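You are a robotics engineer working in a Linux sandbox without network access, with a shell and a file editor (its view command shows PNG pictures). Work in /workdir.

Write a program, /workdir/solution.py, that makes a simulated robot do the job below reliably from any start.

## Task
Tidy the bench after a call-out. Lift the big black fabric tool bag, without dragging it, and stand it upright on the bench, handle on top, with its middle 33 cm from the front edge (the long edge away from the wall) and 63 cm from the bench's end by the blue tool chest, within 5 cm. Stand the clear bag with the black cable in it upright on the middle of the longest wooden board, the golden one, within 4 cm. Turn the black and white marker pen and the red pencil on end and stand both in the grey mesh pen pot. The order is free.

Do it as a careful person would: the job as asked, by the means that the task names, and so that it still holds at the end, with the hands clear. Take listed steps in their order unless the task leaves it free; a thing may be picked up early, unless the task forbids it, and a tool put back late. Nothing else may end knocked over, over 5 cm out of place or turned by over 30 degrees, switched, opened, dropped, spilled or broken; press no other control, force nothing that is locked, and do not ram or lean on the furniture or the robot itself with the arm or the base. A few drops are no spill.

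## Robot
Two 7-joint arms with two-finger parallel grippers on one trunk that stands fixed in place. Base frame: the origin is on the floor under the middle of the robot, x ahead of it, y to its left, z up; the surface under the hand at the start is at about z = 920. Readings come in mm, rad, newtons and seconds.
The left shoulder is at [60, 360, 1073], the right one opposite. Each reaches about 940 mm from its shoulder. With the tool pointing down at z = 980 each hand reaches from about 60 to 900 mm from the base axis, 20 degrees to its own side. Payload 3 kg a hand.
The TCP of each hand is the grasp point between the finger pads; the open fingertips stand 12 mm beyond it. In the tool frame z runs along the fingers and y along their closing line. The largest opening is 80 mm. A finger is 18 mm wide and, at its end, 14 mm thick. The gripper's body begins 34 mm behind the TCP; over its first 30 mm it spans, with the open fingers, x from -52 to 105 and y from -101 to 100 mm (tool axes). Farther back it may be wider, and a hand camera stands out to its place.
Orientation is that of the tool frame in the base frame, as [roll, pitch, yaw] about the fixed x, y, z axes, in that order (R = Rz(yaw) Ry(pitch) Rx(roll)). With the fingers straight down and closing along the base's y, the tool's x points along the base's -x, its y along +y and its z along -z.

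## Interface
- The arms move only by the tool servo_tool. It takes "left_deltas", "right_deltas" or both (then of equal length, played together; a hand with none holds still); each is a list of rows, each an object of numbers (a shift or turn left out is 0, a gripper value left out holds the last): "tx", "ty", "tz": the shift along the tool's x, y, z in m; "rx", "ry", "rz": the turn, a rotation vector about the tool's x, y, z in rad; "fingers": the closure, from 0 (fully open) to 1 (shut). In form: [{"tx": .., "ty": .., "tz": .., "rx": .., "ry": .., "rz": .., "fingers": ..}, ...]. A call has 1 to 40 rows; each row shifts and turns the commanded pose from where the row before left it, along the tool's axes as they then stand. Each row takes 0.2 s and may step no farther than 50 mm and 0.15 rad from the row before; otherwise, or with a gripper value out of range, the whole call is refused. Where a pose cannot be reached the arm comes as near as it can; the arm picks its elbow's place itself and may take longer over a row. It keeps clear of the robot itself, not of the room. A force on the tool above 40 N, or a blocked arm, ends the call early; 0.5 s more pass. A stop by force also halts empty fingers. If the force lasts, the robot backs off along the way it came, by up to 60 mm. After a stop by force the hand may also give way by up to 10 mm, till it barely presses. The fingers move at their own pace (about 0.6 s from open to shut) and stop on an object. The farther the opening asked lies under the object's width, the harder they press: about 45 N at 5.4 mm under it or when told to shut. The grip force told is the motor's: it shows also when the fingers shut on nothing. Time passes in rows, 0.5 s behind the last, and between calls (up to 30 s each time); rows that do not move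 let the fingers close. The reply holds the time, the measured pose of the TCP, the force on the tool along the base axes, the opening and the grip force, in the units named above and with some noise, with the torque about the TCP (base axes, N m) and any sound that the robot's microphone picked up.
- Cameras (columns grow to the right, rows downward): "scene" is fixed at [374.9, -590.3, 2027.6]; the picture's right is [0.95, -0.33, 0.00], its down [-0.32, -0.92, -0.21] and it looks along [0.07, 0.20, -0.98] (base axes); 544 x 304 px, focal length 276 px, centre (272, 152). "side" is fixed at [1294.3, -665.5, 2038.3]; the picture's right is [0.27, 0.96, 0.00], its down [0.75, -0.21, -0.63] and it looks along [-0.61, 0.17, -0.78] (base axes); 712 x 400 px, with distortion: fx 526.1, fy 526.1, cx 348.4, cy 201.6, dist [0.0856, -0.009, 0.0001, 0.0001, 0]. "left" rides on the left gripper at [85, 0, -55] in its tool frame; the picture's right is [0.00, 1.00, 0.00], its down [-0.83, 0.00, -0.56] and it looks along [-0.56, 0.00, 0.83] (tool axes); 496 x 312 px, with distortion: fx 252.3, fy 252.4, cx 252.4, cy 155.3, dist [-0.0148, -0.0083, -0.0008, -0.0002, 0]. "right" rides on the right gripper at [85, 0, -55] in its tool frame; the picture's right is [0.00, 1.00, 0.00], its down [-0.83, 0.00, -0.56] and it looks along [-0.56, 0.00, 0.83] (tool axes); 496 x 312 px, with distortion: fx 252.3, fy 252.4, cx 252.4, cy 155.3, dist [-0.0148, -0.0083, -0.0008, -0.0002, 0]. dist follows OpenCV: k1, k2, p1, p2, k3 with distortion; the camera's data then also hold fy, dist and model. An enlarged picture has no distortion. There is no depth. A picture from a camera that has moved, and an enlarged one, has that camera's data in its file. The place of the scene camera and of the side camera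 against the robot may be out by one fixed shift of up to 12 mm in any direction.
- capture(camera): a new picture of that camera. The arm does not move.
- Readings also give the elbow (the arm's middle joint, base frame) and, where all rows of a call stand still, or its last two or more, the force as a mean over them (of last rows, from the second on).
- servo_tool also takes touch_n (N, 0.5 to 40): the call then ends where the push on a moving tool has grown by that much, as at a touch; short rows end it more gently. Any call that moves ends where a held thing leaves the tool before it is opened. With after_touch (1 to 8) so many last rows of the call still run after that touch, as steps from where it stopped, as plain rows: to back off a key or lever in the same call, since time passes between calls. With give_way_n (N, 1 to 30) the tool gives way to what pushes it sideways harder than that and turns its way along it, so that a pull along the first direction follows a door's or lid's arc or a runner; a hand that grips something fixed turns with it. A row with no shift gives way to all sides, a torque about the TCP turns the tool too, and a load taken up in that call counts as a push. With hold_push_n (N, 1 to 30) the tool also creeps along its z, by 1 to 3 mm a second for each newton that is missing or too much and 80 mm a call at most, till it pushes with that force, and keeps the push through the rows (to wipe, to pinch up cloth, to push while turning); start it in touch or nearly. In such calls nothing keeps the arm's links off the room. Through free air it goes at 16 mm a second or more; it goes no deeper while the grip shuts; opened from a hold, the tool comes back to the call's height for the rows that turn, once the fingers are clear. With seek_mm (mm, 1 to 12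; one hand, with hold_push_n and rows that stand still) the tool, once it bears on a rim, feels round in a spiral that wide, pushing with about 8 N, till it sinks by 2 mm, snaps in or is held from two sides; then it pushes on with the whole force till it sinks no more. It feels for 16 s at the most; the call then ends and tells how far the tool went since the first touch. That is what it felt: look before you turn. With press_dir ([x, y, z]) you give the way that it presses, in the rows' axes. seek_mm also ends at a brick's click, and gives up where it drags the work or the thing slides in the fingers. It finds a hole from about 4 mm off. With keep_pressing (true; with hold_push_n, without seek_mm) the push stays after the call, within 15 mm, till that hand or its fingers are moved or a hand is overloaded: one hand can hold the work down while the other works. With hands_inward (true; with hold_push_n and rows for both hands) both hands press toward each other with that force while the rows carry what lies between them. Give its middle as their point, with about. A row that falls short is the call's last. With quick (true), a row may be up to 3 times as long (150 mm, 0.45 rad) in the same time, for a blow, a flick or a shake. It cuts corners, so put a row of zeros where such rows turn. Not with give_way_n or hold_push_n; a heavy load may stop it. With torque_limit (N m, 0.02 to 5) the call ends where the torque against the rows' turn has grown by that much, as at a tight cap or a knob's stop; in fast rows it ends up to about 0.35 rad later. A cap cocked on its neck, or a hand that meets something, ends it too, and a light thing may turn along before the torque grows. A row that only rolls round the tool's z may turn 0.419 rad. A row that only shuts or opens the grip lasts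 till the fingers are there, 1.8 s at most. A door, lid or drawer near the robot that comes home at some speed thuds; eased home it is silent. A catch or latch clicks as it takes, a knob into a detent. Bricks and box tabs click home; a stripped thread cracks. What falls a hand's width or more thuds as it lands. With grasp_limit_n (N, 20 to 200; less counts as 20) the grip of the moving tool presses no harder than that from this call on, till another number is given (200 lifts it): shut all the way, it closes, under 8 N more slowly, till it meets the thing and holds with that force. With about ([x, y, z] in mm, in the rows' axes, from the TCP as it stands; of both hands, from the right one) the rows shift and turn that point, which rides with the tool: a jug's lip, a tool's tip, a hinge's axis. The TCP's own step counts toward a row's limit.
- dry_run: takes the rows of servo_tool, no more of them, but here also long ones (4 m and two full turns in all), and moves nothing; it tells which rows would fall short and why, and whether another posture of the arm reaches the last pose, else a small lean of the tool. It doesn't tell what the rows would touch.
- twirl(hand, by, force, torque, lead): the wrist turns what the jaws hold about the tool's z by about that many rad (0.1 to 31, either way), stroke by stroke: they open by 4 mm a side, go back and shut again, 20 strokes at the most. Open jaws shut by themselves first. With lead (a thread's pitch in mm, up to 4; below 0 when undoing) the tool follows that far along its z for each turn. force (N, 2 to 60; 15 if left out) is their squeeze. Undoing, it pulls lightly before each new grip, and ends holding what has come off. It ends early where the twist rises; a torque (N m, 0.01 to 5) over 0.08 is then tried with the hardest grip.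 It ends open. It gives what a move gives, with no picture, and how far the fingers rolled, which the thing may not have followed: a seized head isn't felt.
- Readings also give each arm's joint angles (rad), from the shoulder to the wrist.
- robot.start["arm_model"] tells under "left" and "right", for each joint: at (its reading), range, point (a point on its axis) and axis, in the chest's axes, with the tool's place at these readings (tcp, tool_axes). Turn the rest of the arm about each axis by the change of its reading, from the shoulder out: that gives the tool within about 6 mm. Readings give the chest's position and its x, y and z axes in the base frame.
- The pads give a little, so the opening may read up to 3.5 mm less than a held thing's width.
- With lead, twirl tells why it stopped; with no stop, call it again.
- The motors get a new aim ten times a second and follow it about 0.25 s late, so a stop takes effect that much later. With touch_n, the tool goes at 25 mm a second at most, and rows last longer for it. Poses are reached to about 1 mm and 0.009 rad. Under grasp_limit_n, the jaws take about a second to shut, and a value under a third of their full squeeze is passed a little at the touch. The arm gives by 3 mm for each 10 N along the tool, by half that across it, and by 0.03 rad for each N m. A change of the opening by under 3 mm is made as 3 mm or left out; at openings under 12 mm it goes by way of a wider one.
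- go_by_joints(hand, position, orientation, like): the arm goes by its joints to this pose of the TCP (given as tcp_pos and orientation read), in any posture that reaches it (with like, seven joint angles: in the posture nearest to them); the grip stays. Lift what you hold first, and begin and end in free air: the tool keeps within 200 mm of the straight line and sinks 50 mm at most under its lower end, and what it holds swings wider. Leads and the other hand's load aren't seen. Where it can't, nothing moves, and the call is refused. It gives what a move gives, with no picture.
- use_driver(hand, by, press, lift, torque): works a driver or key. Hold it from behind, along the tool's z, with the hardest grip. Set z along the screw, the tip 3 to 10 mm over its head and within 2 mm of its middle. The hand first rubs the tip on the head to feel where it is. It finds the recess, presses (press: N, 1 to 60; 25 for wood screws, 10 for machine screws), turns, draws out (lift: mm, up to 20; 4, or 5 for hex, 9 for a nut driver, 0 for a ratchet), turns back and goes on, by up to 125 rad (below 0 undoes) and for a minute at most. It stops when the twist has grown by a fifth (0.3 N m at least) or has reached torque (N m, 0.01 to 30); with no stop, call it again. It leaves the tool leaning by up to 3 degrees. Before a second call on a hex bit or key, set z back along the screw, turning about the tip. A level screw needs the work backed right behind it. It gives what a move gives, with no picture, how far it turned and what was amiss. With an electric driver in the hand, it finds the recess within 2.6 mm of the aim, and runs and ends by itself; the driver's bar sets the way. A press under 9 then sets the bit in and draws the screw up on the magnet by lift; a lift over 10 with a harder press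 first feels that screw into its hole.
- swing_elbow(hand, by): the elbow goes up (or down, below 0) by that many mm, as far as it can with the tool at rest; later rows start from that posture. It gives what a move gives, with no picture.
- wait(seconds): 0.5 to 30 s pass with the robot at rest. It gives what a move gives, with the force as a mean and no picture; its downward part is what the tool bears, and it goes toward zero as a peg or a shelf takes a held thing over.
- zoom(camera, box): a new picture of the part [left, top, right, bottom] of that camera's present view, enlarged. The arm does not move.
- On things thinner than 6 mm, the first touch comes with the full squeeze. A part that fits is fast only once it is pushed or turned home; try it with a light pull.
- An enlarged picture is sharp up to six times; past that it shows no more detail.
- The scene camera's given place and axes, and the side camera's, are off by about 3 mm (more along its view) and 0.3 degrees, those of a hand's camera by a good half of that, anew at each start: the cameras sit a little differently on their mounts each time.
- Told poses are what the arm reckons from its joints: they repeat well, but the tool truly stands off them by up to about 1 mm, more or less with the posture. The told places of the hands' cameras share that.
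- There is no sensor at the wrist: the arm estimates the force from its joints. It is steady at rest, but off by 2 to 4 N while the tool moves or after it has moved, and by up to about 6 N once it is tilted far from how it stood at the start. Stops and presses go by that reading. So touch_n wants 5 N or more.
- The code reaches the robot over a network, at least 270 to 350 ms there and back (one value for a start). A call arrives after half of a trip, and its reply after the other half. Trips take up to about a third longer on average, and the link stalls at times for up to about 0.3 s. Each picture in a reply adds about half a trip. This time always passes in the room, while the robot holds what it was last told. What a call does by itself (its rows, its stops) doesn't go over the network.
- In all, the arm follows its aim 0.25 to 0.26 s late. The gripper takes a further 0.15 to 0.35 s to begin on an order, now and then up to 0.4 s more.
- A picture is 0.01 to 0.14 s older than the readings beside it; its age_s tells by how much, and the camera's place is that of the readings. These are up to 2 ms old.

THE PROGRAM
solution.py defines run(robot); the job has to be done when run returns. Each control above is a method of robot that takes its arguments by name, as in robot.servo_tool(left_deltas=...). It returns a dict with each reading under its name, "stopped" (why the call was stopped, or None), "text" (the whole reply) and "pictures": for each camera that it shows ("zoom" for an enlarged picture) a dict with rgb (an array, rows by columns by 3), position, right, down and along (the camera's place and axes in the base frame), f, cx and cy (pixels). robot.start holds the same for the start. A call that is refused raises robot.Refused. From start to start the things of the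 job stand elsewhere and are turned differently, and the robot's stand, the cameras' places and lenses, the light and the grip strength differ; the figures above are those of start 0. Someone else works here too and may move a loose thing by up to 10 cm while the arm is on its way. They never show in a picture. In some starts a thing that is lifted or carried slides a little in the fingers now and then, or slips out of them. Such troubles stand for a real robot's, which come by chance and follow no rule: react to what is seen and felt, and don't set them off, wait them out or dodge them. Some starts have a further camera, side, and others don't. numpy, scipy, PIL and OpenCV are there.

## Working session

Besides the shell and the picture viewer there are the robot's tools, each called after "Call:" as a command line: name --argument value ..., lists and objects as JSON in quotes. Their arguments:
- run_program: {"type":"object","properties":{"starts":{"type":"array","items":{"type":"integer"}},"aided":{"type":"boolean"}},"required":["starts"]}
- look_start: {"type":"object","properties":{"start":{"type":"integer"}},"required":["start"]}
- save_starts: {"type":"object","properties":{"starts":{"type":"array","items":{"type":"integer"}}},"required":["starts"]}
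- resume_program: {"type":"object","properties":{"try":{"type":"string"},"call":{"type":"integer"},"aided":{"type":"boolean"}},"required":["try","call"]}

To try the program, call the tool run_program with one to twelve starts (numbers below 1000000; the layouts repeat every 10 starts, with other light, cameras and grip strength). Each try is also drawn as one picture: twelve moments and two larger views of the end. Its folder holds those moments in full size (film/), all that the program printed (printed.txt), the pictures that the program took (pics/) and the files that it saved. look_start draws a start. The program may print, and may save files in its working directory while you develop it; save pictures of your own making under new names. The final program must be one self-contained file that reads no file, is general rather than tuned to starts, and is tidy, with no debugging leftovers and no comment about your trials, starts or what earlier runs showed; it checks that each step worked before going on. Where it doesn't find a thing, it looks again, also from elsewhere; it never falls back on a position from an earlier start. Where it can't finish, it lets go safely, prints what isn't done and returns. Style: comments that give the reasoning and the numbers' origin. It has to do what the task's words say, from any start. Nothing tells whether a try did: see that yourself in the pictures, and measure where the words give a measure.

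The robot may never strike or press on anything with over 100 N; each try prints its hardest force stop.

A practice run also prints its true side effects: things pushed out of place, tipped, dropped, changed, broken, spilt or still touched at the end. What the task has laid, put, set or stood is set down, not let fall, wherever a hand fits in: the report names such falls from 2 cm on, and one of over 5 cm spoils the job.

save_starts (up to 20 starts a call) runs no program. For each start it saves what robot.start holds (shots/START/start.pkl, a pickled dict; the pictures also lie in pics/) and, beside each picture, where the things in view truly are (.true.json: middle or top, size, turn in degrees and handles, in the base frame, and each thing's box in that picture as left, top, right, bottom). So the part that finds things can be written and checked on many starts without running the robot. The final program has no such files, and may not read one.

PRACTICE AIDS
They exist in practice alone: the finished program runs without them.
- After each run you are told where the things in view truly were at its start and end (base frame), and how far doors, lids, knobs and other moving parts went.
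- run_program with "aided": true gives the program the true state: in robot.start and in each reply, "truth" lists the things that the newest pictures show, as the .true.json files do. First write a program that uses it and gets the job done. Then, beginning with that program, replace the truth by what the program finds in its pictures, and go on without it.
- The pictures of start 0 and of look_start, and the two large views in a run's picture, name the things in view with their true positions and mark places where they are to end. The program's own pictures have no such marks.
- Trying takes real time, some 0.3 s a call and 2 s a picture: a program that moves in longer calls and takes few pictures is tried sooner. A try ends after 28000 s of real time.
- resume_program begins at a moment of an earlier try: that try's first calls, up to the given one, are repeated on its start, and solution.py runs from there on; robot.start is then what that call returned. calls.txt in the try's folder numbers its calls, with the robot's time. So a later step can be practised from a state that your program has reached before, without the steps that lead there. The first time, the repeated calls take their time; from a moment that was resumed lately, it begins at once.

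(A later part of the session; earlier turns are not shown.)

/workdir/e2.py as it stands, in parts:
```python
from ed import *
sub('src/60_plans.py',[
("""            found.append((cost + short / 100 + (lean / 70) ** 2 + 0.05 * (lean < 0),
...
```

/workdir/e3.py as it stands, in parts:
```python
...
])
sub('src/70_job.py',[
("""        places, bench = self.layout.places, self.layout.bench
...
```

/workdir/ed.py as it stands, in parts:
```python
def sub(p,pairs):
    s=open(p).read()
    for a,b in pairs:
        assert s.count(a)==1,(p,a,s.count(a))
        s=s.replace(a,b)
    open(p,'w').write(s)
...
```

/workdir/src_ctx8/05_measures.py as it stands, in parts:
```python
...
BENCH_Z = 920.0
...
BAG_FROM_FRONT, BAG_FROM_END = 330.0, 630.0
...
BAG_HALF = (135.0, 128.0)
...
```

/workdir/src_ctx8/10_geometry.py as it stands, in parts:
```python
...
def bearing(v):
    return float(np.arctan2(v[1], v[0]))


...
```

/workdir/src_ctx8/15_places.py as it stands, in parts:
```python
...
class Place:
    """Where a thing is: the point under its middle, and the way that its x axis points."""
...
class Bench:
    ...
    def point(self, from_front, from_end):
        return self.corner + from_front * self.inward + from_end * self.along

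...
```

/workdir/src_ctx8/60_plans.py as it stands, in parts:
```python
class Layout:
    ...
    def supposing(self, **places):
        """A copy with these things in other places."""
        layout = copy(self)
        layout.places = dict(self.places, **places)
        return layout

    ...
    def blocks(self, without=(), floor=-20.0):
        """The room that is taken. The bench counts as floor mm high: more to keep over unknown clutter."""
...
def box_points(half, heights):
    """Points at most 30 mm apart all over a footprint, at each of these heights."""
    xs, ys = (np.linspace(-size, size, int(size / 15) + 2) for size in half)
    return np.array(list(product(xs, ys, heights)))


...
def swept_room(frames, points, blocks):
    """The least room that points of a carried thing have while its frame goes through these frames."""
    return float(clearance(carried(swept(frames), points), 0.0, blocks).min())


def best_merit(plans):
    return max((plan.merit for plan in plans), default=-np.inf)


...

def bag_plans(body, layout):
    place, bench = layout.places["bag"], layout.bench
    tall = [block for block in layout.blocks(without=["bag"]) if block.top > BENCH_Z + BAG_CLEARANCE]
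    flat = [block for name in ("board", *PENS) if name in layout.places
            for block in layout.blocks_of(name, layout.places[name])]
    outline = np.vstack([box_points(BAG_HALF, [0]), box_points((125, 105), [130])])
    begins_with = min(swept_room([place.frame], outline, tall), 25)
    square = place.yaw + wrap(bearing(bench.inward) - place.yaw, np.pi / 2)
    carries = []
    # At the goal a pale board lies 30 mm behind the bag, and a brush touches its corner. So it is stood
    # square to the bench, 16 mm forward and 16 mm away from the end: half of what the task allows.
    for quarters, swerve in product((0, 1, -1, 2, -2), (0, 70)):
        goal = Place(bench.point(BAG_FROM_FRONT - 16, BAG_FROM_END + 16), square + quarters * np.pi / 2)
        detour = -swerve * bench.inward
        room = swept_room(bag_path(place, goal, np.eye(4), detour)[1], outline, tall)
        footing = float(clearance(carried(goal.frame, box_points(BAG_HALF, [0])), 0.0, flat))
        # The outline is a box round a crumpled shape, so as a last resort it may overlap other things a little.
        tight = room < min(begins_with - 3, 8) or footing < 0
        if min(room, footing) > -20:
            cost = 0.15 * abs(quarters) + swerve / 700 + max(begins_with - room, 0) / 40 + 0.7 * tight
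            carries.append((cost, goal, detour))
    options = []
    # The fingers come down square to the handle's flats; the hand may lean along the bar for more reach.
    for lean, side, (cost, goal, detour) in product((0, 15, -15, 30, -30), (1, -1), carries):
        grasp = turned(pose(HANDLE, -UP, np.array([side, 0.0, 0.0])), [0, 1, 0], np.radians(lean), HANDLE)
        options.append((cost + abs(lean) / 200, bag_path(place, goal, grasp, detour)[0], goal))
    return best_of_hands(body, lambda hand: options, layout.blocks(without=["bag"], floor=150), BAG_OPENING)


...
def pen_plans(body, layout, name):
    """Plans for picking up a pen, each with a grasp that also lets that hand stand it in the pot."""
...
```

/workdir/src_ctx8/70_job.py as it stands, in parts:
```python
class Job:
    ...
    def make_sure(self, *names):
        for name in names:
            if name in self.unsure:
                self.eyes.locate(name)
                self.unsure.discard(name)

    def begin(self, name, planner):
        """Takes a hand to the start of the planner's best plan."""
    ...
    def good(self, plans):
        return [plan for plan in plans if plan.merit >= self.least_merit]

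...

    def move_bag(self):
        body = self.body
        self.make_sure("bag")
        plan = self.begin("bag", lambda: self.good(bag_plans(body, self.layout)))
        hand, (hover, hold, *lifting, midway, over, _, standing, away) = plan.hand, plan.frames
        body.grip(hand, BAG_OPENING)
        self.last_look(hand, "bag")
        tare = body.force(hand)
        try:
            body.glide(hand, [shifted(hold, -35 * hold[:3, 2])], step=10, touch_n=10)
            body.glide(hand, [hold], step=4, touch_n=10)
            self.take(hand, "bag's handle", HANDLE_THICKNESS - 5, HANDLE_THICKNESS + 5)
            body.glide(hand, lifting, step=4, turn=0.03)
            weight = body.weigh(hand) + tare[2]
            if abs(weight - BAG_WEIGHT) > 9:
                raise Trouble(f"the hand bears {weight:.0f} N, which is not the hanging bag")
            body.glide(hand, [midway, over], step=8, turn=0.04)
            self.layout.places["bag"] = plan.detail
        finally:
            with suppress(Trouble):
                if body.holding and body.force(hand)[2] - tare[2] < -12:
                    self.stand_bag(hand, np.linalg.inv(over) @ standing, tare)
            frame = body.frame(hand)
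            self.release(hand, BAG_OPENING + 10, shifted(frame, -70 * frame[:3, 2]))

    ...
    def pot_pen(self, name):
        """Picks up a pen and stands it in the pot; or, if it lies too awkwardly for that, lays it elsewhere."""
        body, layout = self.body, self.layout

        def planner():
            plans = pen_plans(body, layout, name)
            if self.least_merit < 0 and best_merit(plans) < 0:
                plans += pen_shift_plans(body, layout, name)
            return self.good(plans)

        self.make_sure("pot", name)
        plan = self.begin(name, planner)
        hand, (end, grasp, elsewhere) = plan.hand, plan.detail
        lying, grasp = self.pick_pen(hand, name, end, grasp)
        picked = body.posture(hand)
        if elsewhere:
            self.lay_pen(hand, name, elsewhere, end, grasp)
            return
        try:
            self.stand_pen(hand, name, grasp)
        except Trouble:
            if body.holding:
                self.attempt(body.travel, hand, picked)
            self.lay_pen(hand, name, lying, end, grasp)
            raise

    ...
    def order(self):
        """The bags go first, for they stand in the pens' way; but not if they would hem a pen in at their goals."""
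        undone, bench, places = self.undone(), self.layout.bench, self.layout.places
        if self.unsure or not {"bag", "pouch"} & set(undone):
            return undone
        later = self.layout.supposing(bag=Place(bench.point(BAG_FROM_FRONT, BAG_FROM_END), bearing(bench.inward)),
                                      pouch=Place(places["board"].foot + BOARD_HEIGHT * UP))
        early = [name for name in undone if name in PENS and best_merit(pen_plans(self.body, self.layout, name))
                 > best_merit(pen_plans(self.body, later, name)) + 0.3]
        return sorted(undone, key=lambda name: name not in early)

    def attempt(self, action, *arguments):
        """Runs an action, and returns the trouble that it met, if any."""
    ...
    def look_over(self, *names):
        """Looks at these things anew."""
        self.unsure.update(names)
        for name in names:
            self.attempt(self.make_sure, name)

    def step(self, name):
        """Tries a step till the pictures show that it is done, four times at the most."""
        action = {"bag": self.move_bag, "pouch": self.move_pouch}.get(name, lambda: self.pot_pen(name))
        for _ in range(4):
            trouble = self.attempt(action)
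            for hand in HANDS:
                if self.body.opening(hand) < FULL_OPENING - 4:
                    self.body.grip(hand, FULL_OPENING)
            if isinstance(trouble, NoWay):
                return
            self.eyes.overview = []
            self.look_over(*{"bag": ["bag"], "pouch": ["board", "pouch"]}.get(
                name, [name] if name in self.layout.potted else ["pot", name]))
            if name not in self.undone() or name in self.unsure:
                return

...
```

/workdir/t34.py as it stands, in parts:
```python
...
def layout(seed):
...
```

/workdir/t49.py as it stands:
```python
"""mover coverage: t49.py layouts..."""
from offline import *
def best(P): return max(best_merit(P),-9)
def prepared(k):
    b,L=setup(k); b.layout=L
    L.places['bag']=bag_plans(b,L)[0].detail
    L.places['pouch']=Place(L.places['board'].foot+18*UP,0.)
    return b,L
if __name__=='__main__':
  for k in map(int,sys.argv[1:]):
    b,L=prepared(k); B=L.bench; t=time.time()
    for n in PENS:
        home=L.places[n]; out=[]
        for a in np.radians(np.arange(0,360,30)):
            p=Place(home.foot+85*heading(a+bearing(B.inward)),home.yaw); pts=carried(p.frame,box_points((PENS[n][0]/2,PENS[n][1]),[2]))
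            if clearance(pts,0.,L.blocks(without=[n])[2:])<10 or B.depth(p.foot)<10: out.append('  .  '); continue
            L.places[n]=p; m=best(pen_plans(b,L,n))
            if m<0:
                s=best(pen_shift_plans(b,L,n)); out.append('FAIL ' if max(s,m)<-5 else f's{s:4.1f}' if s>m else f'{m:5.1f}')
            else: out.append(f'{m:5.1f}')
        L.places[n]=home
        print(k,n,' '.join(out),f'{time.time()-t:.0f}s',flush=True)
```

```bash
cd /workdir; python - <<'E'
from ed import sub
sub('src/60_plans.py',[('''def bag_plans(body, layout):
    place, bench''','''def bag_goal(bench):
    """A pale board lies 30 mm behind the spot asked for, and a brush would touch the bag's corner.

    So the bag is stood 16 mm forward and 16 mm away from the end: half of what the task allows.
    """
    return bench.point(BAG_FROM_FRONT - 16, BAG_FROM_END + 16)


def bag_aside(body, layout, name):
    """The free spot nearest to its goal where the bag would not hem this pen in, or None."""
    others = [block for block in layout.blocks(without=["bag"]) if block.top > BENCH_Z]
    for along, inward in product(range(60, 600, 60), (10, -50, -110)):
        spot = bag_goal(layout.bench) + along * layout.bench.along + inward * layout.bench.inward
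        aside = Place(spot, bearing(layout.bench.inward))
        if (swept_room([aside.frame], box_points(BAG_HALF, [0]), others) > 15
                and best_merit(pen_plans(body, layout.supposing(bag=aside), name)) > 0.5):
            return spot
    return None


def bag_plans(body, layout, spot):
    """Plans for standing the bag on this spot, square to the bench."""
    place, bench'''),
('''    # At the goal a pale board lies 30 mm behind the bag, and a brush touches its corner. So it is stood
    # square to the bench, 16 mm forward and 16 mm away from the end: half of what the task allows.
''',''),
('''        goal = Place(bench.point(BAG_FROM_FRONT - 16, BAG_FROM_END + 16), square + quarters * np.pi / 2)
        detour = -swerve * bench.inward
''','''        goal, detour = Place(spot, square + quarters * np.pi / 2), -swerve * bench.inward
''')])
sub('src/70_job.py',[('''    def move_bag(self):
        body = self.body
        self.make_sure("bag")
        plan = self.begin("bag", lambda: self.good(bag_plans(body, self.layout)))
''','''    def move_bag(self, spot):
        body = self.body
        self.make_sure("bag")
        plan = self.begin("bag", lambda: self.good(bag_plans(body, self.layout, spot)))
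'''),
('''        """Picks up a pen and stands it in the pot; or, if it lies too awkwardly for that, lays it elsewhere."""
''','''        """Picks up a pen and stands it in the pot; or, if it lies too awkwardly, moves it or the bag aside."""
'''),
('''        self.make_sure("pot", name)
        plan = self.begin(name, planner)
''','''        self.make_sure("pot", name)
        spot = bag_aside(body, layout, name) if self.least_merit < 0 and not planner() else None
        if spot is not None:
            self.attempt(self.move_bag, spot)
            self.look_over("bag")
            return
        plan = self.begin(name, planner)
'''),
('''        action = {"bag": self.move_bag, "pouch": self.move_pouch}.get(name, lambda: self.pot_pen(name))
''','''        actions = {"bag": lambda: self.move_bag(bag_goal(self.layout.bench)), "pouch": self.move_pouch}
'''),
('''            trouble = self.attempt(action)
''','''            trouble = self.attempt(actions.get(name, lambda: self.pot_pen(name)))
'''),
('''        later = self.layout.supposing(bag=Place(bench.point(BAG_FROM_FRONT, BAG_FROM_END), bearing(bench.inward)),
''','''        later = self.layout.supposing(bag=Place(bag_goal(bench), bearing(bench.inward)),
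''')])
E
sed -i 's/bag_plans(b,L)/bag_plans(b,L,bag_goal(L.bench))/' t49.py t34.py; python build.py spy; sed -n 180,190p runs/032_start61/calls.txt | cut -c1-100
```

```text
2003 lines
180 434.3 s go_by_joints
181 434.6 s capture
182 438.4 s go_by_joints
183 441.5 s go_by_joints
184 443.6 s go_by_joints
185 446.3 s go_by_joints
186 446.6 s capture
187 450.7 s go_by_joints
188 451.0 s capture
189 453.7 s go_by_joints
190 455.4 s go_by_joints
```

Call:
resume_program --try "032_start61" --call 186 --aided true

```text
start 61: the program ran to its end; ended at 1075 s after 310 calls; force stops 0; side effects: none; picture: runs/036_start61/film.png
truly, at the start (base frame, mm): packed tool bag middle [496.0, 348.0, 1042.0], turned -93.0 degrees; bench wing top top [720.0, 480.0, 920.0], turned -90.0 degrees; bagged cable middle [621.0, 71.0, 1020.0], turned -178.0 degrees; oak sign board middle [790.0, 170.0, 929.0], turned -90.0 degrees; marker pen middle [405.0, -65.0, 929.0], turned -10.0 degrees; pen pot middle [443.0, 98.0, 969.0], turned -4.0 degrees; pencil middle [301.0, 418.0, 924.0], turned 72.0 degrees; spare collet middle [710.0, -80.0, 929.0], turned -90.0 degrees; sponge middle [575.0, 715.0, 936.0]; bench brush middle [685.0, 740.0, 959.0], turned -88.0 degrees; straight router bit middle [790.0, -75.0, 955.0], turned -90.0 degrees
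truly, at the end (base frame, mm): packed tool bag middle [543.0, 467.0, 1042.0], turned -90.0 degrees; bench wing top top [720.0, 480.0, 920.0], turned -90.0 degrees; bagged cable middle [793.0, 169.0, 1038.0], turned -179.0 degrees; oak sign board middle [792.0, 169.0, 929.0], turned -90.0 degrees; marker pen middle [456.0, 105.0, 989.0], turned 18.0 degrees; pen pot middle [443.0, 98.0, 969.0], turned -4.0 degrees; pencil middle [462.0, 95.0, 997.0], turned 20.0 degrees
truly, parts that move: spray bottle trigger turns from 0 (shut) to 20 (open) degrees: -0 at the start, -0 to -0 on the way, -0 at the end
Trouble: no way to handle the pencil was found
Trouble: it has slipped out of the fingers
All is done.
END bag off 26 tilt 0 | pouch off 1 tilt 0 [938.0, 1138.0] | marker off 15 tilt 68 z [923.0, 1055.0] | pencil off 19 tilt 59 z [923.0, 1071.0] | calls 310 pics 81 t 1075.0 real 612
```

```bash
cd /workdir; cut -c1-150 runs/036_start61/full.txt | grep -v glance
```

```text
  c12 survey
  c16 bench goal error 1
  c24 examine bag guess[-0,2,1° s0.37] -> ok [1,1,0° s0.40] n=3
  c34 examine pouch guess[-2,0,2° s0.37] -> ok [1,2,-9° s0.40] n=3
  c38 examine pot guess[-1,-0,0° s0.71] -> ok [-0,1,0° s0.83] n=2
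  c43 examine board guess[-1,1,-0° s0.70] -> ok [-1,-0,-0° s0.60] n=2
  pen_in_pot marker s0.08 err [ 45. 169.  58.] true off 168
  c45 examine marker guess[-2,2,0° s0.63] -> ok [-2,0,0° s0.63] n=1
  c47 examine pencil guess[6,-1,0° s0.75] -> ok [4,0,0° s0.70] n=1
  c53 begin marker right 35.0 merit 0.98 t=581
  c59 take marker right w=19.4 F=28.2
  c63 begin marker right  merit 0.99 t=606
  ~ call 65 marker in hand [31. -1. 29.] -> [30. -0. 32.] w 19.2
  ~ call 70 servo_tool: marker moved [11.  2. -2.] to [457.0, 104.0, 989.0] yaw 17.0->16.0 tilt 68 hand dist 48 t=622.7
  c79 examine pot guess[-3,0,0° s0.73] -> ok [-3,1,0° s0.80] n=2
  pen_in_pot marker s0.53 err [-12.   0.  -5.] true off 18
Trouble: no way to handle the pencil was found
  c88 examine bag guess[1,1,0° s0.40] -> ok [0,-2,-0° s0.40] n=3
  c93 examine board guess[-1,-0,-0° s0.60] -> ok [-1,-0,-0° s0.60] n=2
  c103 examine pouch guess[1,2,-9° s0.40] -> ok [2,-1,0° s0.54] n=3
  c107 examine pot guess[-3,1,0° s0.80] -> ok [-1,1,0° s0.83] n=2
  pen_in_pot marker s0.41 err [-6.  1. -3.] true off 16
  c109 examine pencil guess[4,0,0° s0.70] -> ok [5,1,0° s0.51] n=1
  c112 begin bag left  merit 0.98 t=705
  c117 take bag's handle left w=11.6 F=28.2
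  c147 examine bag guess[1,-4,-0° s1.00] -> ok [1,1,1° s0.37] n=3
  c152 examine pot guess[-1,1,0° s0.83] -> ok [0,-1,0° s0.80] n=2
  c154 examine pencil guess[5,1,0° s0.51] -> ok [6,-1,0° s0.71] n=1
  c158 begin pencil left 35.0 merit 0.87 t=796
  c164 take pencil left w=6.2 F=27.9
  c169 begin pencil left  merit 0.91 t=819
  ~ call 176 servo_tool: pencil moved [  5.  16. -12.] to [462.0, 95.0, 997.0] yaw 14.0->20.0 tilt 59 hand dist 73 t=835.0
  c185 examine pot guess[1,-1,0° s0.68] -> ok [0,-1,0° s0.79] n=2
  pen_in_pot pencil s0.46 err [ 2. -1. 10.] true off 19
  c194 examine bag guess[1,1,1° s0.37] -> ok [2,0,-0° s0.38] n=3
  c199 examine board guess[-1,-0,-0° s0.60] -> ok [-1,1,-0° s0.59] n=2
  c208 examine pouch guess[2,-1,0° s0.54] -> ok [2,-1,-0° s0.56] n=3
  c212 examine pot guess[0,-1,0° s0.79] -> ok [-0,1,0° s0.80] n=2
  pen_in_pot marker s0.38 err [-5.  7. -3.] true off 14
  c216 examine pot guess[-0,1,0° s0.80] -> ok [-0,1,0° s0.80] n=2
  pen_in_pot pencil s0.46 err [7. 9. 5.] true off 19
  c220 begin bag left  merit 0.72 t=910
  c225 take bag's handle left w=11.3 F=28.7
  ~ call 226 servo_tool: bag moved [48.  2.  9.] to [611.0, 348.0, 1051.0] yaw -90.0->-92.0 tilt 5 hand dist 170 t=925.0
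  ~ call 226 servo_tool: maple plaque moved [7. 0. 0.] to [797.0, 480.0, 929.0] yaw -90.0->-88.0 tilt 0 hand dist 384 t=925.0
  ! call 226 servo_tool stopped: stopped in row 21 (left hand): the held thing left the tool; the commanded pose is now the measured one
Trouble: it has slipped out of the fingers
  c238 examine bag guess[6,-48,2° s0.38] -> ok [2,-1,-1° s0.38] n=3
  c241 begin bag left  merit 0.94 t=950
  c246 take bag's handle left w=11.6 F=27.9
  c275 examine bag guess[2,6,-0° s1.00] -> ok [1,1,0° s0.40] n=3
  c283 examine bag guess[1,1,0° s0.40] -> ok [1,0,0° s0.40] n=3
  c288 examine board guess[-2,-1,-0° s0.59] -> ok [-1,1,-0° s0.61] n=2
  c297 examine pouch guess[3,-2,1° s0.56] -> ok [1,-1,0° s0.56] n=3
  c302 examine pot guess[-0,1,0° s0.80] -> ok [-0,1,0° s0.81] n=2
  pen_in_pot marker s0.38 err [-5.  7. -2.] true off 14
  c306 examine pot guess[-0,1,0° s0.81] -> ok [-1,1,0° s0.81] n=2
  pen_in_pot pencil s0.46 err [6. 8. 5.] true off 20
All is done.
```

Call:
run_program --starts '[70,71,72,73,74,75,76,77,78,79]' --aided true

```text
start 70: the program ran to its end; ended at 634 s after 300 calls; force stops 0; side effects: none; picture: runs/037_start70/film.png
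truly, at the start (base frame, mm): packed tool bag middle [466.0, -315.0, 1042.0], turned -93.0 degrees; bench wing top top [670.0, -170.0, 920.0], turned -90.0 degrees; bagged cable middle [534.0, -598.0, 1020.0], turned -64.0 degrees; oak sign board middle [740.0, -480.0, 929.0], turned -90.0 degrees; marker pen middle [249.0, -724.0, 929.0], turned 84.0 degrees; pen pot middle [493.0, -765.0, 969.0], turned -50.0 degrees; pencil middle [267.0, -497.0, 924.0], turned -64.0 degrees; bench brush middle [635.0, 90.0, 959.0], turned -88.0 degrees; sponge middle [525.0, 65.0, 936.0]; rubber stamp middle [500.0, 175.0, 959.0], turned -78.0 degrees; oil brush middle [730.0, 100.0, 928.0], turned 87.0 degrees; maple plaque middle [740.0, -170.0, 929.0], turned -90.0 degrees; oil bottle cap middle [920.0, -30.0, 1083.0], turned -90.0 degrees
truly, at the end (base frame, mm): packed tool bag middle [495.0, -182.0, 1042.0], turned -90.0 degrees; bench wing top top [670.0, -170.0, 920.0], turned -90.0 degrees; bagged cable middle [742.0, -480.0, 1038.0], turned -83.0 degrees; oak sign board middle [740.0, -480.0, 929.0], turned -90.0 degrees; marker pen middle [508.0, -778.0, 991.0], turned 145.0 degrees; pen pot middle [494.0, -766.0, 969.0], turned -50.0 degrees; pencil middle [524.0, -770.0, 1008.0], turned -48.0 degrees
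Trouble: the marker is no longer where it was seen
Trouble: it has slipped out of the fingers
All is done.
END bag off 23 tilt 0 | pouch off 2 tilt 0 [938.0, 1138.0] | marker off 18 tilt 91 z [923.0, 1059.0] | pencil off 30 tilt 82 z [923.0, 1093.0] | calls 300 pics 88 t 634.0 real 777

start 71: the program ran to its end; ended at 510 s after 227 calls; force stops 0; side effects: none; picture: runs/037_start71/film.png
truly, at the start (base frame, mm): packed tool bag middle [497.0, 347.0, 1042.0], turned -93.0 degrees; bench wing top top [720.0, 480.0, 920.0], turned -90.0 degrees; bagged cable middle [621.0, 71.0, 1020.0], turned -178.0 degrees; oak sign board middle [790.0, 170.0, 929.0], turned -90.0 degrees; marker pen middle [405.0, -65.0, 929.0], turned -10.0 degrees; pen pot middle [443.0, 98.0, 969.0], turned -4.0 degrees; pencil middle [301.0, 418.0, 924.0], turned 72.0 degrees; spare collet middle [710.0, -80.0, 929.0], turned -90.0 degrees; straight router bit middle [790.0, -75.0, 955.0], turned -90.0 degrees
truly, at the end (base frame, mm): packed tool bag middle [544.0, 467.0, 1042.0], turned -90.0 degrees; bench wing top top [720.0, 480.0, 920.0], turned -90.0 degrees; bagged cable middle [791.0, 172.0, 1038.0], turned -178.0 degrees; oak sign board middle [790.0, 170.0, 929.0], turned -90.0 degrees; marker pen middle [458.0, 105.0, 990.0], turned 21.0 degrees; pen pot middle [443.0, 98.0, 969.0], turned -4.0 degrees; pencil middle [459.0, 94.0, 995.0], turned -170.0 degrees
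truly, parts that move: spray bottle trigger turns from 0 (shut) to 20 (open) degrees: -0 at the start, -0 to -0 on the way, -0 at the end
All is done.
END bag off 25 tilt 0 | pouch off 2 tilt 0 [938.0, 1138.0] | marker off 17 tilt 69 z [923.0, 1056.0] | pencil off 16 tilt 55 z [923.0, 1068.0] | calls 227 pics 61 t 509.9 real 662

start 72: the program ran to its end; ended at 522 s after 240 calls; force stops 0; side effects: none; picture: runs/037_start72/film.png
truly, at the start (base frame, mm): packed tool bag middle [489.0, 489.0, 1042.0], turned -45.0 degrees; bench wing top top [523.0, 778.0, 920.0], turned -45.0 degrees; bagged cable middle [615.0, 311.0, 1020.0], turned -82.0 degrees; oak sign board middle [792.0, 608.0, 929.0], turned -45.0 degrees; marker pen middle [526.0, 173.0, 929.0], turned -61.0 degrees; pen pot middle [694.0, 157.0, 969.0], turned 106.0 degrees; pencil middle [394.0, 294.0, 924.0], turned -82.0 degrees
truly, at the end (base frame, mm): packed tool bag middle [409.0, 641.0, 1042.0], turned -45.0 degrees; bench wing top top [523.0, 778.0, 920.0], turned -45.0 degrees; bagged cable middle [790.0, 613.0, 1038.0], turned -3.0 degrees; oak sign board middle [792.0, 608.0, 929.0], turned -45.0 degrees; marker pen middle [710.0, 161.0, 990.0], turned -155.0 degrees; pen pot middle [695.0, 157.0, 969.0], turned 106.0 degrees; pencil middle [704.0, 173.0, 996.0], turned 32.0 degrees
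truly, parts that move: spray bottle trigger turns from 0 (shut) to 20 (open) degrees: -0 at the start, -0 to -0 on the way, -0 at the end
All is done.
END bag off 28 tilt 0 | pouch off 5 tilt 0 [938.0, 1138.0] | marker off 16 tilt 69 z [923.0, 1056.0] | pencil off 18 tilt 81 z [923.0, 1069.0] | calls 240 pics 61 t 522.0 real 656

start 73: the program ran to its end; ended at 758 s after 363 calls; force stops 0; side effects: none; picture: runs/037_start73/film.png
truly, at the start (base frame, mm): packed tool bag middle [633.0, 507.0, 1042.0], turned 179.0 degrees; bench wing top top [820.0, 680.0, 920.0], turned -90.0 degrees; bagged cable middle [700.0, 294.0, 1020.0], turned 179.0 degrees; oak sign board middle [890.0, 370.0, 929.0], turned -90.0 degrees; marker pen middle [379.0, 126.0, 929.0], turned -143.0 degrees; pen pot middle [503.0, 193.0, 969.0], turned -90.0 degrees; pencil middle [365.0, 440.0, 924.0], turned 67.0 degrees
truly, at the end (base frame, mm): packed tool bag middle [645.0, 674.0, 1042.0], turned -180.0 degrees; bench wing top top [820.0, 680.0, 920.0], turned -90.0 degrees; bagged cable middle [890.0, 371.0, 1038.0], turned 179.0 degrees; oak sign board middle [890.0, 370.0, 929.0], turned -90.0 degrees; marker pen middle [508.0, 178.0, 990.0], turned -75.0 degrees; pen pot middle [503.0, 193.0, 969.0], turned -90.0 degrees; pencil middle [507.0, 212.0, 997.0], turned -60.0 degrees
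truly, parts that move: spray bottle trigger turns from 0 (shut) to 20 (open) degrees: -0 at the start, -0 to -0 on the way, -0 at the end
Trouble: it has slipped out of the fingers
Trouble: no way to handle the bag was found
Trouble: no way to handle the pouch was found
Trouble: it has slipped out of the fingers
Trouble: it has slipped out of the fingers
All is done.
END bag off 21 tilt 0 | pouch off 1 tilt 0 [938.0, 1138.0] | marker off 16 tilt 69 z [923.0, 1056.0] | pencil off 19 tilt 57 z [922.0, 1071.0] | calls 363 pics 89 t 757.7 real 874

start 74: the program ran to its end; ended at 533 s after 243 calls; force stops 0; side effects: none; picture: runs/037_start74/film.png
truly, at the start (base frame, mm): packed tool bag middle [625.0, 311.0, 1042.0], turned -86.0 degrees; bench wing top top [820.0, 480.0, 920.0], turned -90.0 degrees; bagged cable middle [549.0, -110.0, 1020.0], turned -3.0 degrees; oak sign board middle [806.0, 55.0, 929.0], turned -6.0 degrees; marker pen middle [386.0, -67.0, 929.0], turned -77.0 degrees; pen pot middle [456.0, 67.0, 969.0], turned -107.0 degrees; pencil middle [390.0, 238.0, 924.0], turned -124.0 degrees
truly, at the end (base frame, mm): packed tool bag middle [644.0, 466.0, 1042.0], turned -90.0 degrees; bench wing top top [820.0, 480.0, 920.0], turned -90.0 degrees; bagged cable middle [805.0, 56.0, 1038.0], turned -23.0 degrees; oak sign board middle [806.0, 55.0, 929.0], turned -6.0 degrees; marker pen middle [473.0, 71.0, 990.0], turned 4.0 degrees; pen pot middle [456.0, 67.0, 969.0], turned -107.0 degrees; pencil middle [472.0, 58.0, 996.0], turned -177.0 degrees
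truly, parts that move: spray bottle trigger turns from 0 (shut) to 20 (open) degrees: -0 at the start, -0 to -0 on the way, -0 at the end
All is done.
END bag off 25 tilt 0 | pouch off 1 tilt 0 [938.0, 1138.0] | marker off 17 tilt 70 z [923.0, 1057.0] | pencil off 18 tilt 83 z [922.0, 1069.0] | calls 243 pics 64 t 533.1 real 673

start 75: the program ran to its end; ended at 600 s after 258 calls; force stops 0; side effects: none; picture: runs/037_start75/film.png
truly, at the start (base frame, mm): packed tool bag middle [541.0, 50.0, 1042.0], turned -90.0 degrees; bench wing top top [770.0, 230.0, 920.0], turned -90.0 degrees; bagged cable middle [631.0, -308.0, 1020.0], turned 2.0 degrees; oak sign board middle [840.0, -80.0, 929.0], turned -90.0 degrees; marker pen middle [358.0, -84.0, 929.0], turned 67.0 degrees; pen pot middle [526.0, -169.0, 969.0], turned 142.0 degrees; pencil middle [371.0, 242.0, 924.0], turned 179.0 degrees; spare collet middle [760.0, -330.0, 929.0], turned -90.0 degrees; straight router bit middle [840.0, -325.0, 955.0], turned -90.0 degrees
truly, at the end (base frame, mm): packed tool bag middle [596.0, 215.0, 1042.0], turned -90.0 degrees; bagged cable middle [840.0, -78.0, 1038.0], turned -138.0 degrees; oak sign board middle [840.0, -80.0, 929.0], turned -90.0 degrees; marker pen middle [528.0, -179.0, 988.0], turned 98.0 degrees; pen pot middle [526.0, -169.0, 969.0], turned 142.0 degrees; pencil middle [528.0, -150.0, 997.0], turned 121.0 degrees
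truly, parts that move: spray bottle trigger turns from 0 (shut) to 20 (open) degrees: -0 at the start, -0 to -0 on the way, -0 at the end
All is done.
END bag off 24 tilt 0 | pouch off 2 tilt 0 [938.0, 1138.0] | marker off 10 tilt 65 z [922.0, 1053.0] | pencil off 19 tilt 57 z [923.0, 1071.0] | calls 258 pics 62 t 599.7 real 701

start 76: the program ran to its end; ended at 543 s after 244 calls; force stops 0; side effects: none; picture: runs/037_start76/film.png
truly, at the start (base frame, mm): packed tool bag middle [502.0, 155.0, 1042.0], turned -94.0 degrees; bench wing top top [720.0, 380.0, 920.0], turned -90.0 degrees; bagged cable middle [597.0, -109.0, 1020.0], turned -104.0 degrees; oak sign board middle [834.0, 100.0, 929.0], turned -85.0 degrees; marker pen middle [283.0, -219.0, 929.0], turned -22.0 degrees; pen pot middle [358.0, -103.0, 969.0], turned 146.0 degrees; pencil middle [307.0, 189.0, 924.0], turned 70.0 degrees; spare collet middle [710.0, -180.0, 929.0], turned -90.0 degrees; straight router bit middle [790.0, -175.0, 955.0], turned -90.0 degrees; v groove router bit middle [820.0, -175.0, 953.0], turned -90.0 degrees
truly, at the end (base frame, mm): packed tool bag middle [543.0, 363.0, 1042.0], turned -90.0 degrees; bench wing top top [720.0, 380.0, 920.0], turned -90.0 degrees; bagged cable middle [836.0, 104.0, 1038.0], turned -44.0 degrees; oak sign board middle [834.0, 100.0, 929.0], turned -85.0 degrees; marker pen middle [370.0, -114.0, 990.0], turned -38.0 degrees; pen pot middle [358.0, -103.0, 969.0], turned 146.0 degrees; pencil middle [377.0, -102.0, 997.0], turned 142.0 degrees
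truly, parts that move: spray bottle trigger turns from 0 (shut) to 20 (open) degrees: -0 at the start, -0 to -0 on the way, -0 at the end
All is done.
END bag off 28 tilt 0 | pouch off 4 tilt 0 [938.0, 1138.0] | marker off 16 tilt 69 z [923.0, 1056.0] | pencil off 19 tilt 59 z [922.0, 1071.0] | calls 244 pics 61 t 543.3 real 682

start 77: the program ran to its end; ended at 494 s after 226 calls; force stops 0; side effects: none; picture: runs/037_start77/film.png
truly, at the start (base frame, mm): packed tool bag middle [513.0, -290.0, 1042.0], turned -86.0 degrees; bench wing top top [670.0, -70.0, 920.0], turned -90.0 degrees; bagged cable middle [570.0, -584.0, 1020.0], turned -161.0 degrees; oak sign board middle [740.0, -380.0, 929.0], turned -90.0 degrees; marker pen middle [234.0, -655.0, 929.0], turned 7.0 degrees; pen pot middle [224.0, -559.0, 969.0], turned 155.0 degrees; pencil middle [308.0, -414.0, 924.0], turned -121.0 degrees; bench brush middle [635.0, 190.0, 959.0], turned -88.0 degrees; sponge middle [525.0, 165.0, 936.0]; maple plaque middle [740.0, -70.0, 929.0], turned -90.0 degrees; oil bottle cap middle [920.0, 70.0, 1083.0], turned -90.0 degrees; oil brush middle [730.0, 200.0, 928.0], turned 87.0 degrees; rubber stamp middle [500.0, 275.0, 959.0], turned -78.0 degrees; finishing oil bottle middle [920.0, 70.0, 1004.0], turned -90.0 degrees
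truly, at the end (base frame, mm): packed tool bag middle [496.0, -86.0, 1042.0], turned -90.0 degrees; bench wing top top [670.0, -70.0, 920.0], turned -90.0 degrees; bagged cable middle [741.0, -377.0, 1038.0], turned -82.0 degrees; oak sign board middle [740.0, -380.0, 929.0], turned -90.0 degrees; marker pen middle [233.0, -545.0, 990.0], turned 74.0 degrees; pen pot middle [224.0, -559.0, 969.0], turned 155.0 degrees; pencil middle [219.0, -542.0, 996.0], turned -105.0 degrees
truly, parts that move: spray bottle trigger turns from 0 (shut) to 20 (open) degrees: -0 at the start, -0 to -0 on the way, -0 at the end
All is done.
END bag off 25 tilt 0 | pouch off 3 tilt 0 [938.0, 1138.0] | marker off 17 tilt 68 z [923.0, 1056.0] | pencil off 18 tilt 63 z [922.0, 1070.0] | calls 226 pics 61 t 493.9 real 649

start 78: the program ran to its end; ended at 569 s after 263 calls; force stops 0; side effects: none; picture: runs/037_start78/film.png
truly, at the start (base frame, mm): packed tool bag middle [647.0, 163.0, 1042.0], turned -94.0 degrees; bench wing top top [820.0, 280.0, 920.0], turned -90.0 degrees; bagged cable middle [595.0, -313.0, 1020.0], turned -129.0 degrees; oak sign board middle [890.0, -30.0, 929.0], turned -90.0 degrees; marker pen middle [406.0, -163.0, 929.0], turned 166.0 degrees; pen pot middle [583.0, -57.0, 969.0], turned 43.0 degrees; pencil middle [390.0, 307.0, 924.0], turned -129.0 degrees; sponge middle [675.0, 515.0, 936.0]; bench brush middle [785.0, 540.0, 959.0], turned -88.0 degrees
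truly, at the end (base frame, mm): packed tool bag middle [651.0, 270.0, 1042.0], turned -90.0 degrees; bench wing top top [820.0, 280.0, 920.0], turned -90.0 degrees; bagged cable middle [879.0, -36.0, 1038.0], turned -129.0 degrees; oak sign board middle [890.0, -30.0, 929.0], turned -90.0 degrees; marker pen middle [587.0, -74.0, 990.0], turned -63.0 degrees; pen pot middle [583.0, -57.0, 969.0], turned 43.0 degrees; pencil middle [571.0, -47.0, 996.0], turned 156.0 degrees
truly, parts that move: spray bottle trigger turns from 0 (shut) to 20 (open) degrees: -0 at the start, -0 to -0 on the way, -0 at the end
All is done.
END bag off 17 tilt 0 | pouch off 13 tilt 0 [938.0, 1138.0] | marker off 17 tilt 71 z [923.0, 1057.0] | pencil off 16 tilt 72 z [923.0, 1069.0] | calls 263 pics 62 t 568.8 real 704

start 79: the program ran to its end; ended at 567 s after 255 calls; force stops 0; side effects: none; picture: runs/037_start79/film.png
truly, at the start (base frame, mm): packed tool bag middle [508.0, 127.0, 1042.0], turned 87.0 degrees; bench wing top top [720.0, 280.0, 920.0], turned -90.0 degrees; bagged cable middle [607.0, -282.0, 1020.0], turned 119.0 degrees; oak sign board middle [778.0, -40.0, 929.0], turned -101.0 degrees; marker pen middle [275.0, -254.0, 929.0], turned 134.0 degrees; pen pot middle [414.0, -148.0, 969.0], turned 116.0 degrees; pencil middle [276.0, -6.0, 924.0], turned -58.0 degrees; spare collet middle [710.0, -280.0, 929.0], turned -90.0 degrees; straight router bit middle [790.0, -275.0, 955.0], turned -90.0 degrees; v groove router bit middle [820.0, -275.0, 953.0], turned -90.0 degrees
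truly, at the end (base frame, mm): packed tool bag middle [550.0, 263.0, 1042.0], turned 90.0 degrees; bench wing top top [720.0, 280.0, 920.0], turned -90.0 degrees; bagged cable middle [777.0, -42.0, 1038.0], turned -161.0 degrees; oak sign board middle [778.0, -40.0, 929.0], turned -101.0 degrees; marker pen middle [426.0, -157.0, 989.0], turned 152.0 degrees; pen pot middle [414.0, -148.0, 969.0], turned 116.0 degrees; pencil middle [403.0, -134.0, 996.0], turned -17.0 degrees
truly, parts that move: letter c key slides from 0 (shut) to 2 (open) mm: -0 at the start, -0 to -0 on the way, -0 at the end; letter f key slides from 0 (shut) to 2 (open) mm: -0 at the start, -0 to -0 on the way, -0 at the end; escape key slides from 0 (shut) to 2 (open) mm: -0 at the start, -0 to -0 on the way, -0 at the end; spray bottle trigger turns from 0 (shut) to 20 (open) degrees: -0 at the start, -0 to -0 on the way, -0 at the end
All is done.
END bag off 23 tilt 0 | pouch off 2 tilt 0 [938.0, 1138.0] | marker off 15 tilt 67 z [923.0, 1055.0] | pencil off 18 tilt 82 z [922.0, 1069.0] | calls 252 pics 61 t 567.2 real 695
```

```bash
cd /workdir && ls && wc -l src/* && cat build.py && tail -60 runs/037_start73/full.txt | cut -c1-220
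```

```text
build.py
dev
ds.py
e1.py
e2.py
e3.py
ed.py
exp.py
final_ctx7.py
fitshape.py
fitshape2.py
geo.py
lg.py
lib0.py
lv.py
mont.py
o1.txt
o2.txt
offline.py
pics
runs
scorestat.py
shots
slips.py
solution.py
src
src_ctx3
src_ctx4
src_ctx5
src_ctx6
src_ctx7
src_ctx8
start0
summ.py
t1.py
t10.py
t11.py
t12.py
t13.py
t14.py
t15.py
t16.py
t17.py
t18.py
t19.py
t2.py
t20.py
t21.py
t22.py
t23.py
t24.py
t25.py
t26.py
t27.py
t28.py
t29.py
t3.py
t30.py
t31.py
t32.py
t33.py
t34.py
t35.py
t36.py
t37.py
t38.py
t39.py
t4.py
t40.py
t41.py
t42.py
t43.py
t44.py
t45.py
t46.py
t47.py
t48.py
t49.py
t5.py
t50.py
t51.py
t52.py
t53.py
t54.py
t55.py
t56.py
t57.py
t58.py
t59.py
t6.py
t60.py
t61.py
t62.py
t63.py
t64.py
t65.py
t7.py
t8.py
tile.py
trials.py
v
   21 src/00_head.py
   29 src/05_measures.py
  108 src/10_geometry.py
   50 src/15_places.py
   78 src/20_arm.py
  276 src/30_motion.py
  110 src/40_pictures.py
  260 src/45_finding.py
  391 src/60_plans.py
   34 src/65_views.py
  155 src/68_eyes.py
  360 src/70_job.py
 1872 total
"""build.py final | spy | truth"""
import sys,glob
mode=sys.argv[1]; parts=[]
for f in sorted(glob.glob('/workdir/src/*.py')):
    if mode=='truth' and f.split('/')[-1][0] in '45': continue
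    if mode=='truth' and '70_job' in f: parts.append(open('/workdir/dev/eyes_truth.py').read())
    if mode=='truth' and '68_' in f: continue
    parts.append(open(f).read())
if mode=='spy': parts.append(open('/workdir/dev/hooks.py').read())
if mode!='final': parts.append(open('/workdir/dev/wrap.py').read())
text='\n\n\n'.join(p.strip('\n') for p in parts)+'\n'
text=text.replace('Rotation\n\n\n# The robot','Rotation\n\n# The robot')
open('/workdir/solution.py','w').write(text); compile(text,'solution.py','exec'); print(len(text.split('\n')),'lines')
  c90 glance pot [0,-1,0° s0.70]
  c93 glance pot [-1,-2,0° s0.58]
  ~ call 96 servo_tool: marker moved [  4. -12.  -2.] to [509.0, 178.0, 990.0] yaw -75.0->-74.0 tilt 70 hand dist 47 t=243.8
  c105 examine pot guess[0,-1,0° s0.70] -> ok [-0,-1,0° s0.68] n=2
  pen_in_pot marker s0.50 err [-7.  9. -5.] true off 17
  c115 begin pencil right 22.0 merit 0.71 t=280
  c117 glance pencil [7,3,-0° s0.71]
  c119 glance pencil [6,3,-0° s0.74]
  c121 take pencil right w=5.9 F=24.0
  c127 begin pencil right  merit 0.90 t=305
  c128 glance pot [1,-3,0° s0.72]
  c131 glance pot [none]
  c136 begin pencil right  merit 0.89 t=324
  c137 glance pot [0,-3,0° s0.72]
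  ~ call 142 servo_tool: pencil moved [ -9.   6. -12.] to [507.0, 212.0, 997.0] yaw -76.0->-60.0 tilt 57 hand dist 66 t=341.8
  c152 examine pot guess[0,-3,0° s0.72] -> ok [-0,-3,0° s0.84] n=2
  pen_in_pot pencil s0.68 err [-4. -3.  1.] true off 20
  c162 examine bag guess[2,1,0° s0.35] -> ok [2,1,0° s0.34] n=3
  c169 examine board guess[-1,-0,0° s0.59] -> ok [-1,-0,-0° s0.59] n=2
  c178 examine pouch guess[2,-1,0° s0.54] -> ok [2,-1,1° s0.53] n=3
  c182 examine pot guess[-0,-3,0° s0.84] -> ok [-0,-1,0° s0.73] n=2
  pen_in_pot marker s0.39 err [12.  6. -4.] true off 16
  c186 examine pot guess[-0,-1,0° s0.73] -> ok [-0,-1,0° s0.72] n=2
  pen_in_pot pencil s0.68 err [ 2. -1.  1.] true off 19
  c190 begin bag left  merit -0.27 t=429
  c192 glance bag [-0,-2,-1° s0.40]
  c195 take bag's handle left w=11.6 F=24.2
  ~ call 198 servo_tool: bag moved [  3.  20. -47.] to [636.0, 521.0, 1042.0] yaw 179.0->180.0 tilt 0 hand dist 180 t=448.1
  ! call 198 servo_tool stopped: stopped in row 11 (left hand): the held thing left the tool; the commanded pose is now the measured one
Trouble: it has slipped out of the fingers
  c211 examine bag guess[5,17,-1° s0.34] -> ok [2,1,0° s0.34] n=3
  c218 begin bag left  merit 0.82 t=484
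  c220 glance bag [1,-2,-1° s0.41]
  c223 take bag's handle left w=12.7 F=24.3
  c253 examine bag guess[-1,9,-0° s1.00] -> ok [2,2,1° s0.35] n=3
  c257 begin pouch left  merit 0.75 t=562
  c258 glance pouch [2,0,-1° s0.50]
  c260 glance pouch [2,1,-1° s0.55]
  c262 take pouch left w=72.1 F=17.9
  ~ call 265 pouch in hand [37.  0. 73.] -> [39.  1. 79.] w 67.8
  ! call 265 servo_tool stopped: stopped in row 14 (left hand): the held thing left the tool; the commanded pose is now the measured one
  c266 take pouch left w=67.8 F=23.6
Trouble: it has slipped out of the fingers
  c277 examine board guess[-1,-0,-0° s0.59] -> ok [-2,-2,0° s0.55] n=2
  c289 examine pouch guess[1,-0,0° s1.00] -> ok [1,0,-0° s0.49] n=3
  c294 begin pouch left  merit 0.97 t=632
  c295 glance pouch [3,-0,-0° s0.53]
  c297 glance pouch [1,0,-0° s0.51]
  c299 take pouch left w=72.1 F=18.4
  c304 glance board [2,1,1° s0.38]
  c315 examine board guess[-2,-2,0° s0.55] -> ok [-0,-1,0° s0.57] n=2
  c324 examine pouch guess[1,-1,-0° s1.00] -> ok [1,-1,1° s0.51] n=3
  c333 examine bag guess[2,2,1° s0.35] -> ok [2,2,1° s0.33] n=3
  c340 examine board guess[-0,-1,0° s0.57] -> ok [-1,-0,0° s0.56] n=2
  c351 examine pouch guess[1,-1,1° s0.51] -> ok [1,-1,-1° s0.52] n=3
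  c357 examine pot guess[-0,-1,0° s0.72] -> ok [2,-0,0° s0.79] n=2
  pen_in_pot marker s0.56 err [-9.  1. -4.] true off 14
  c361 examine pot guess[2,-0,0° s0.79] -> ok [3,-0,0° s0.79] n=2
  pen_in_pot pencil s0.66 err [-3.  2.  5.] true off 22
All is done.
```

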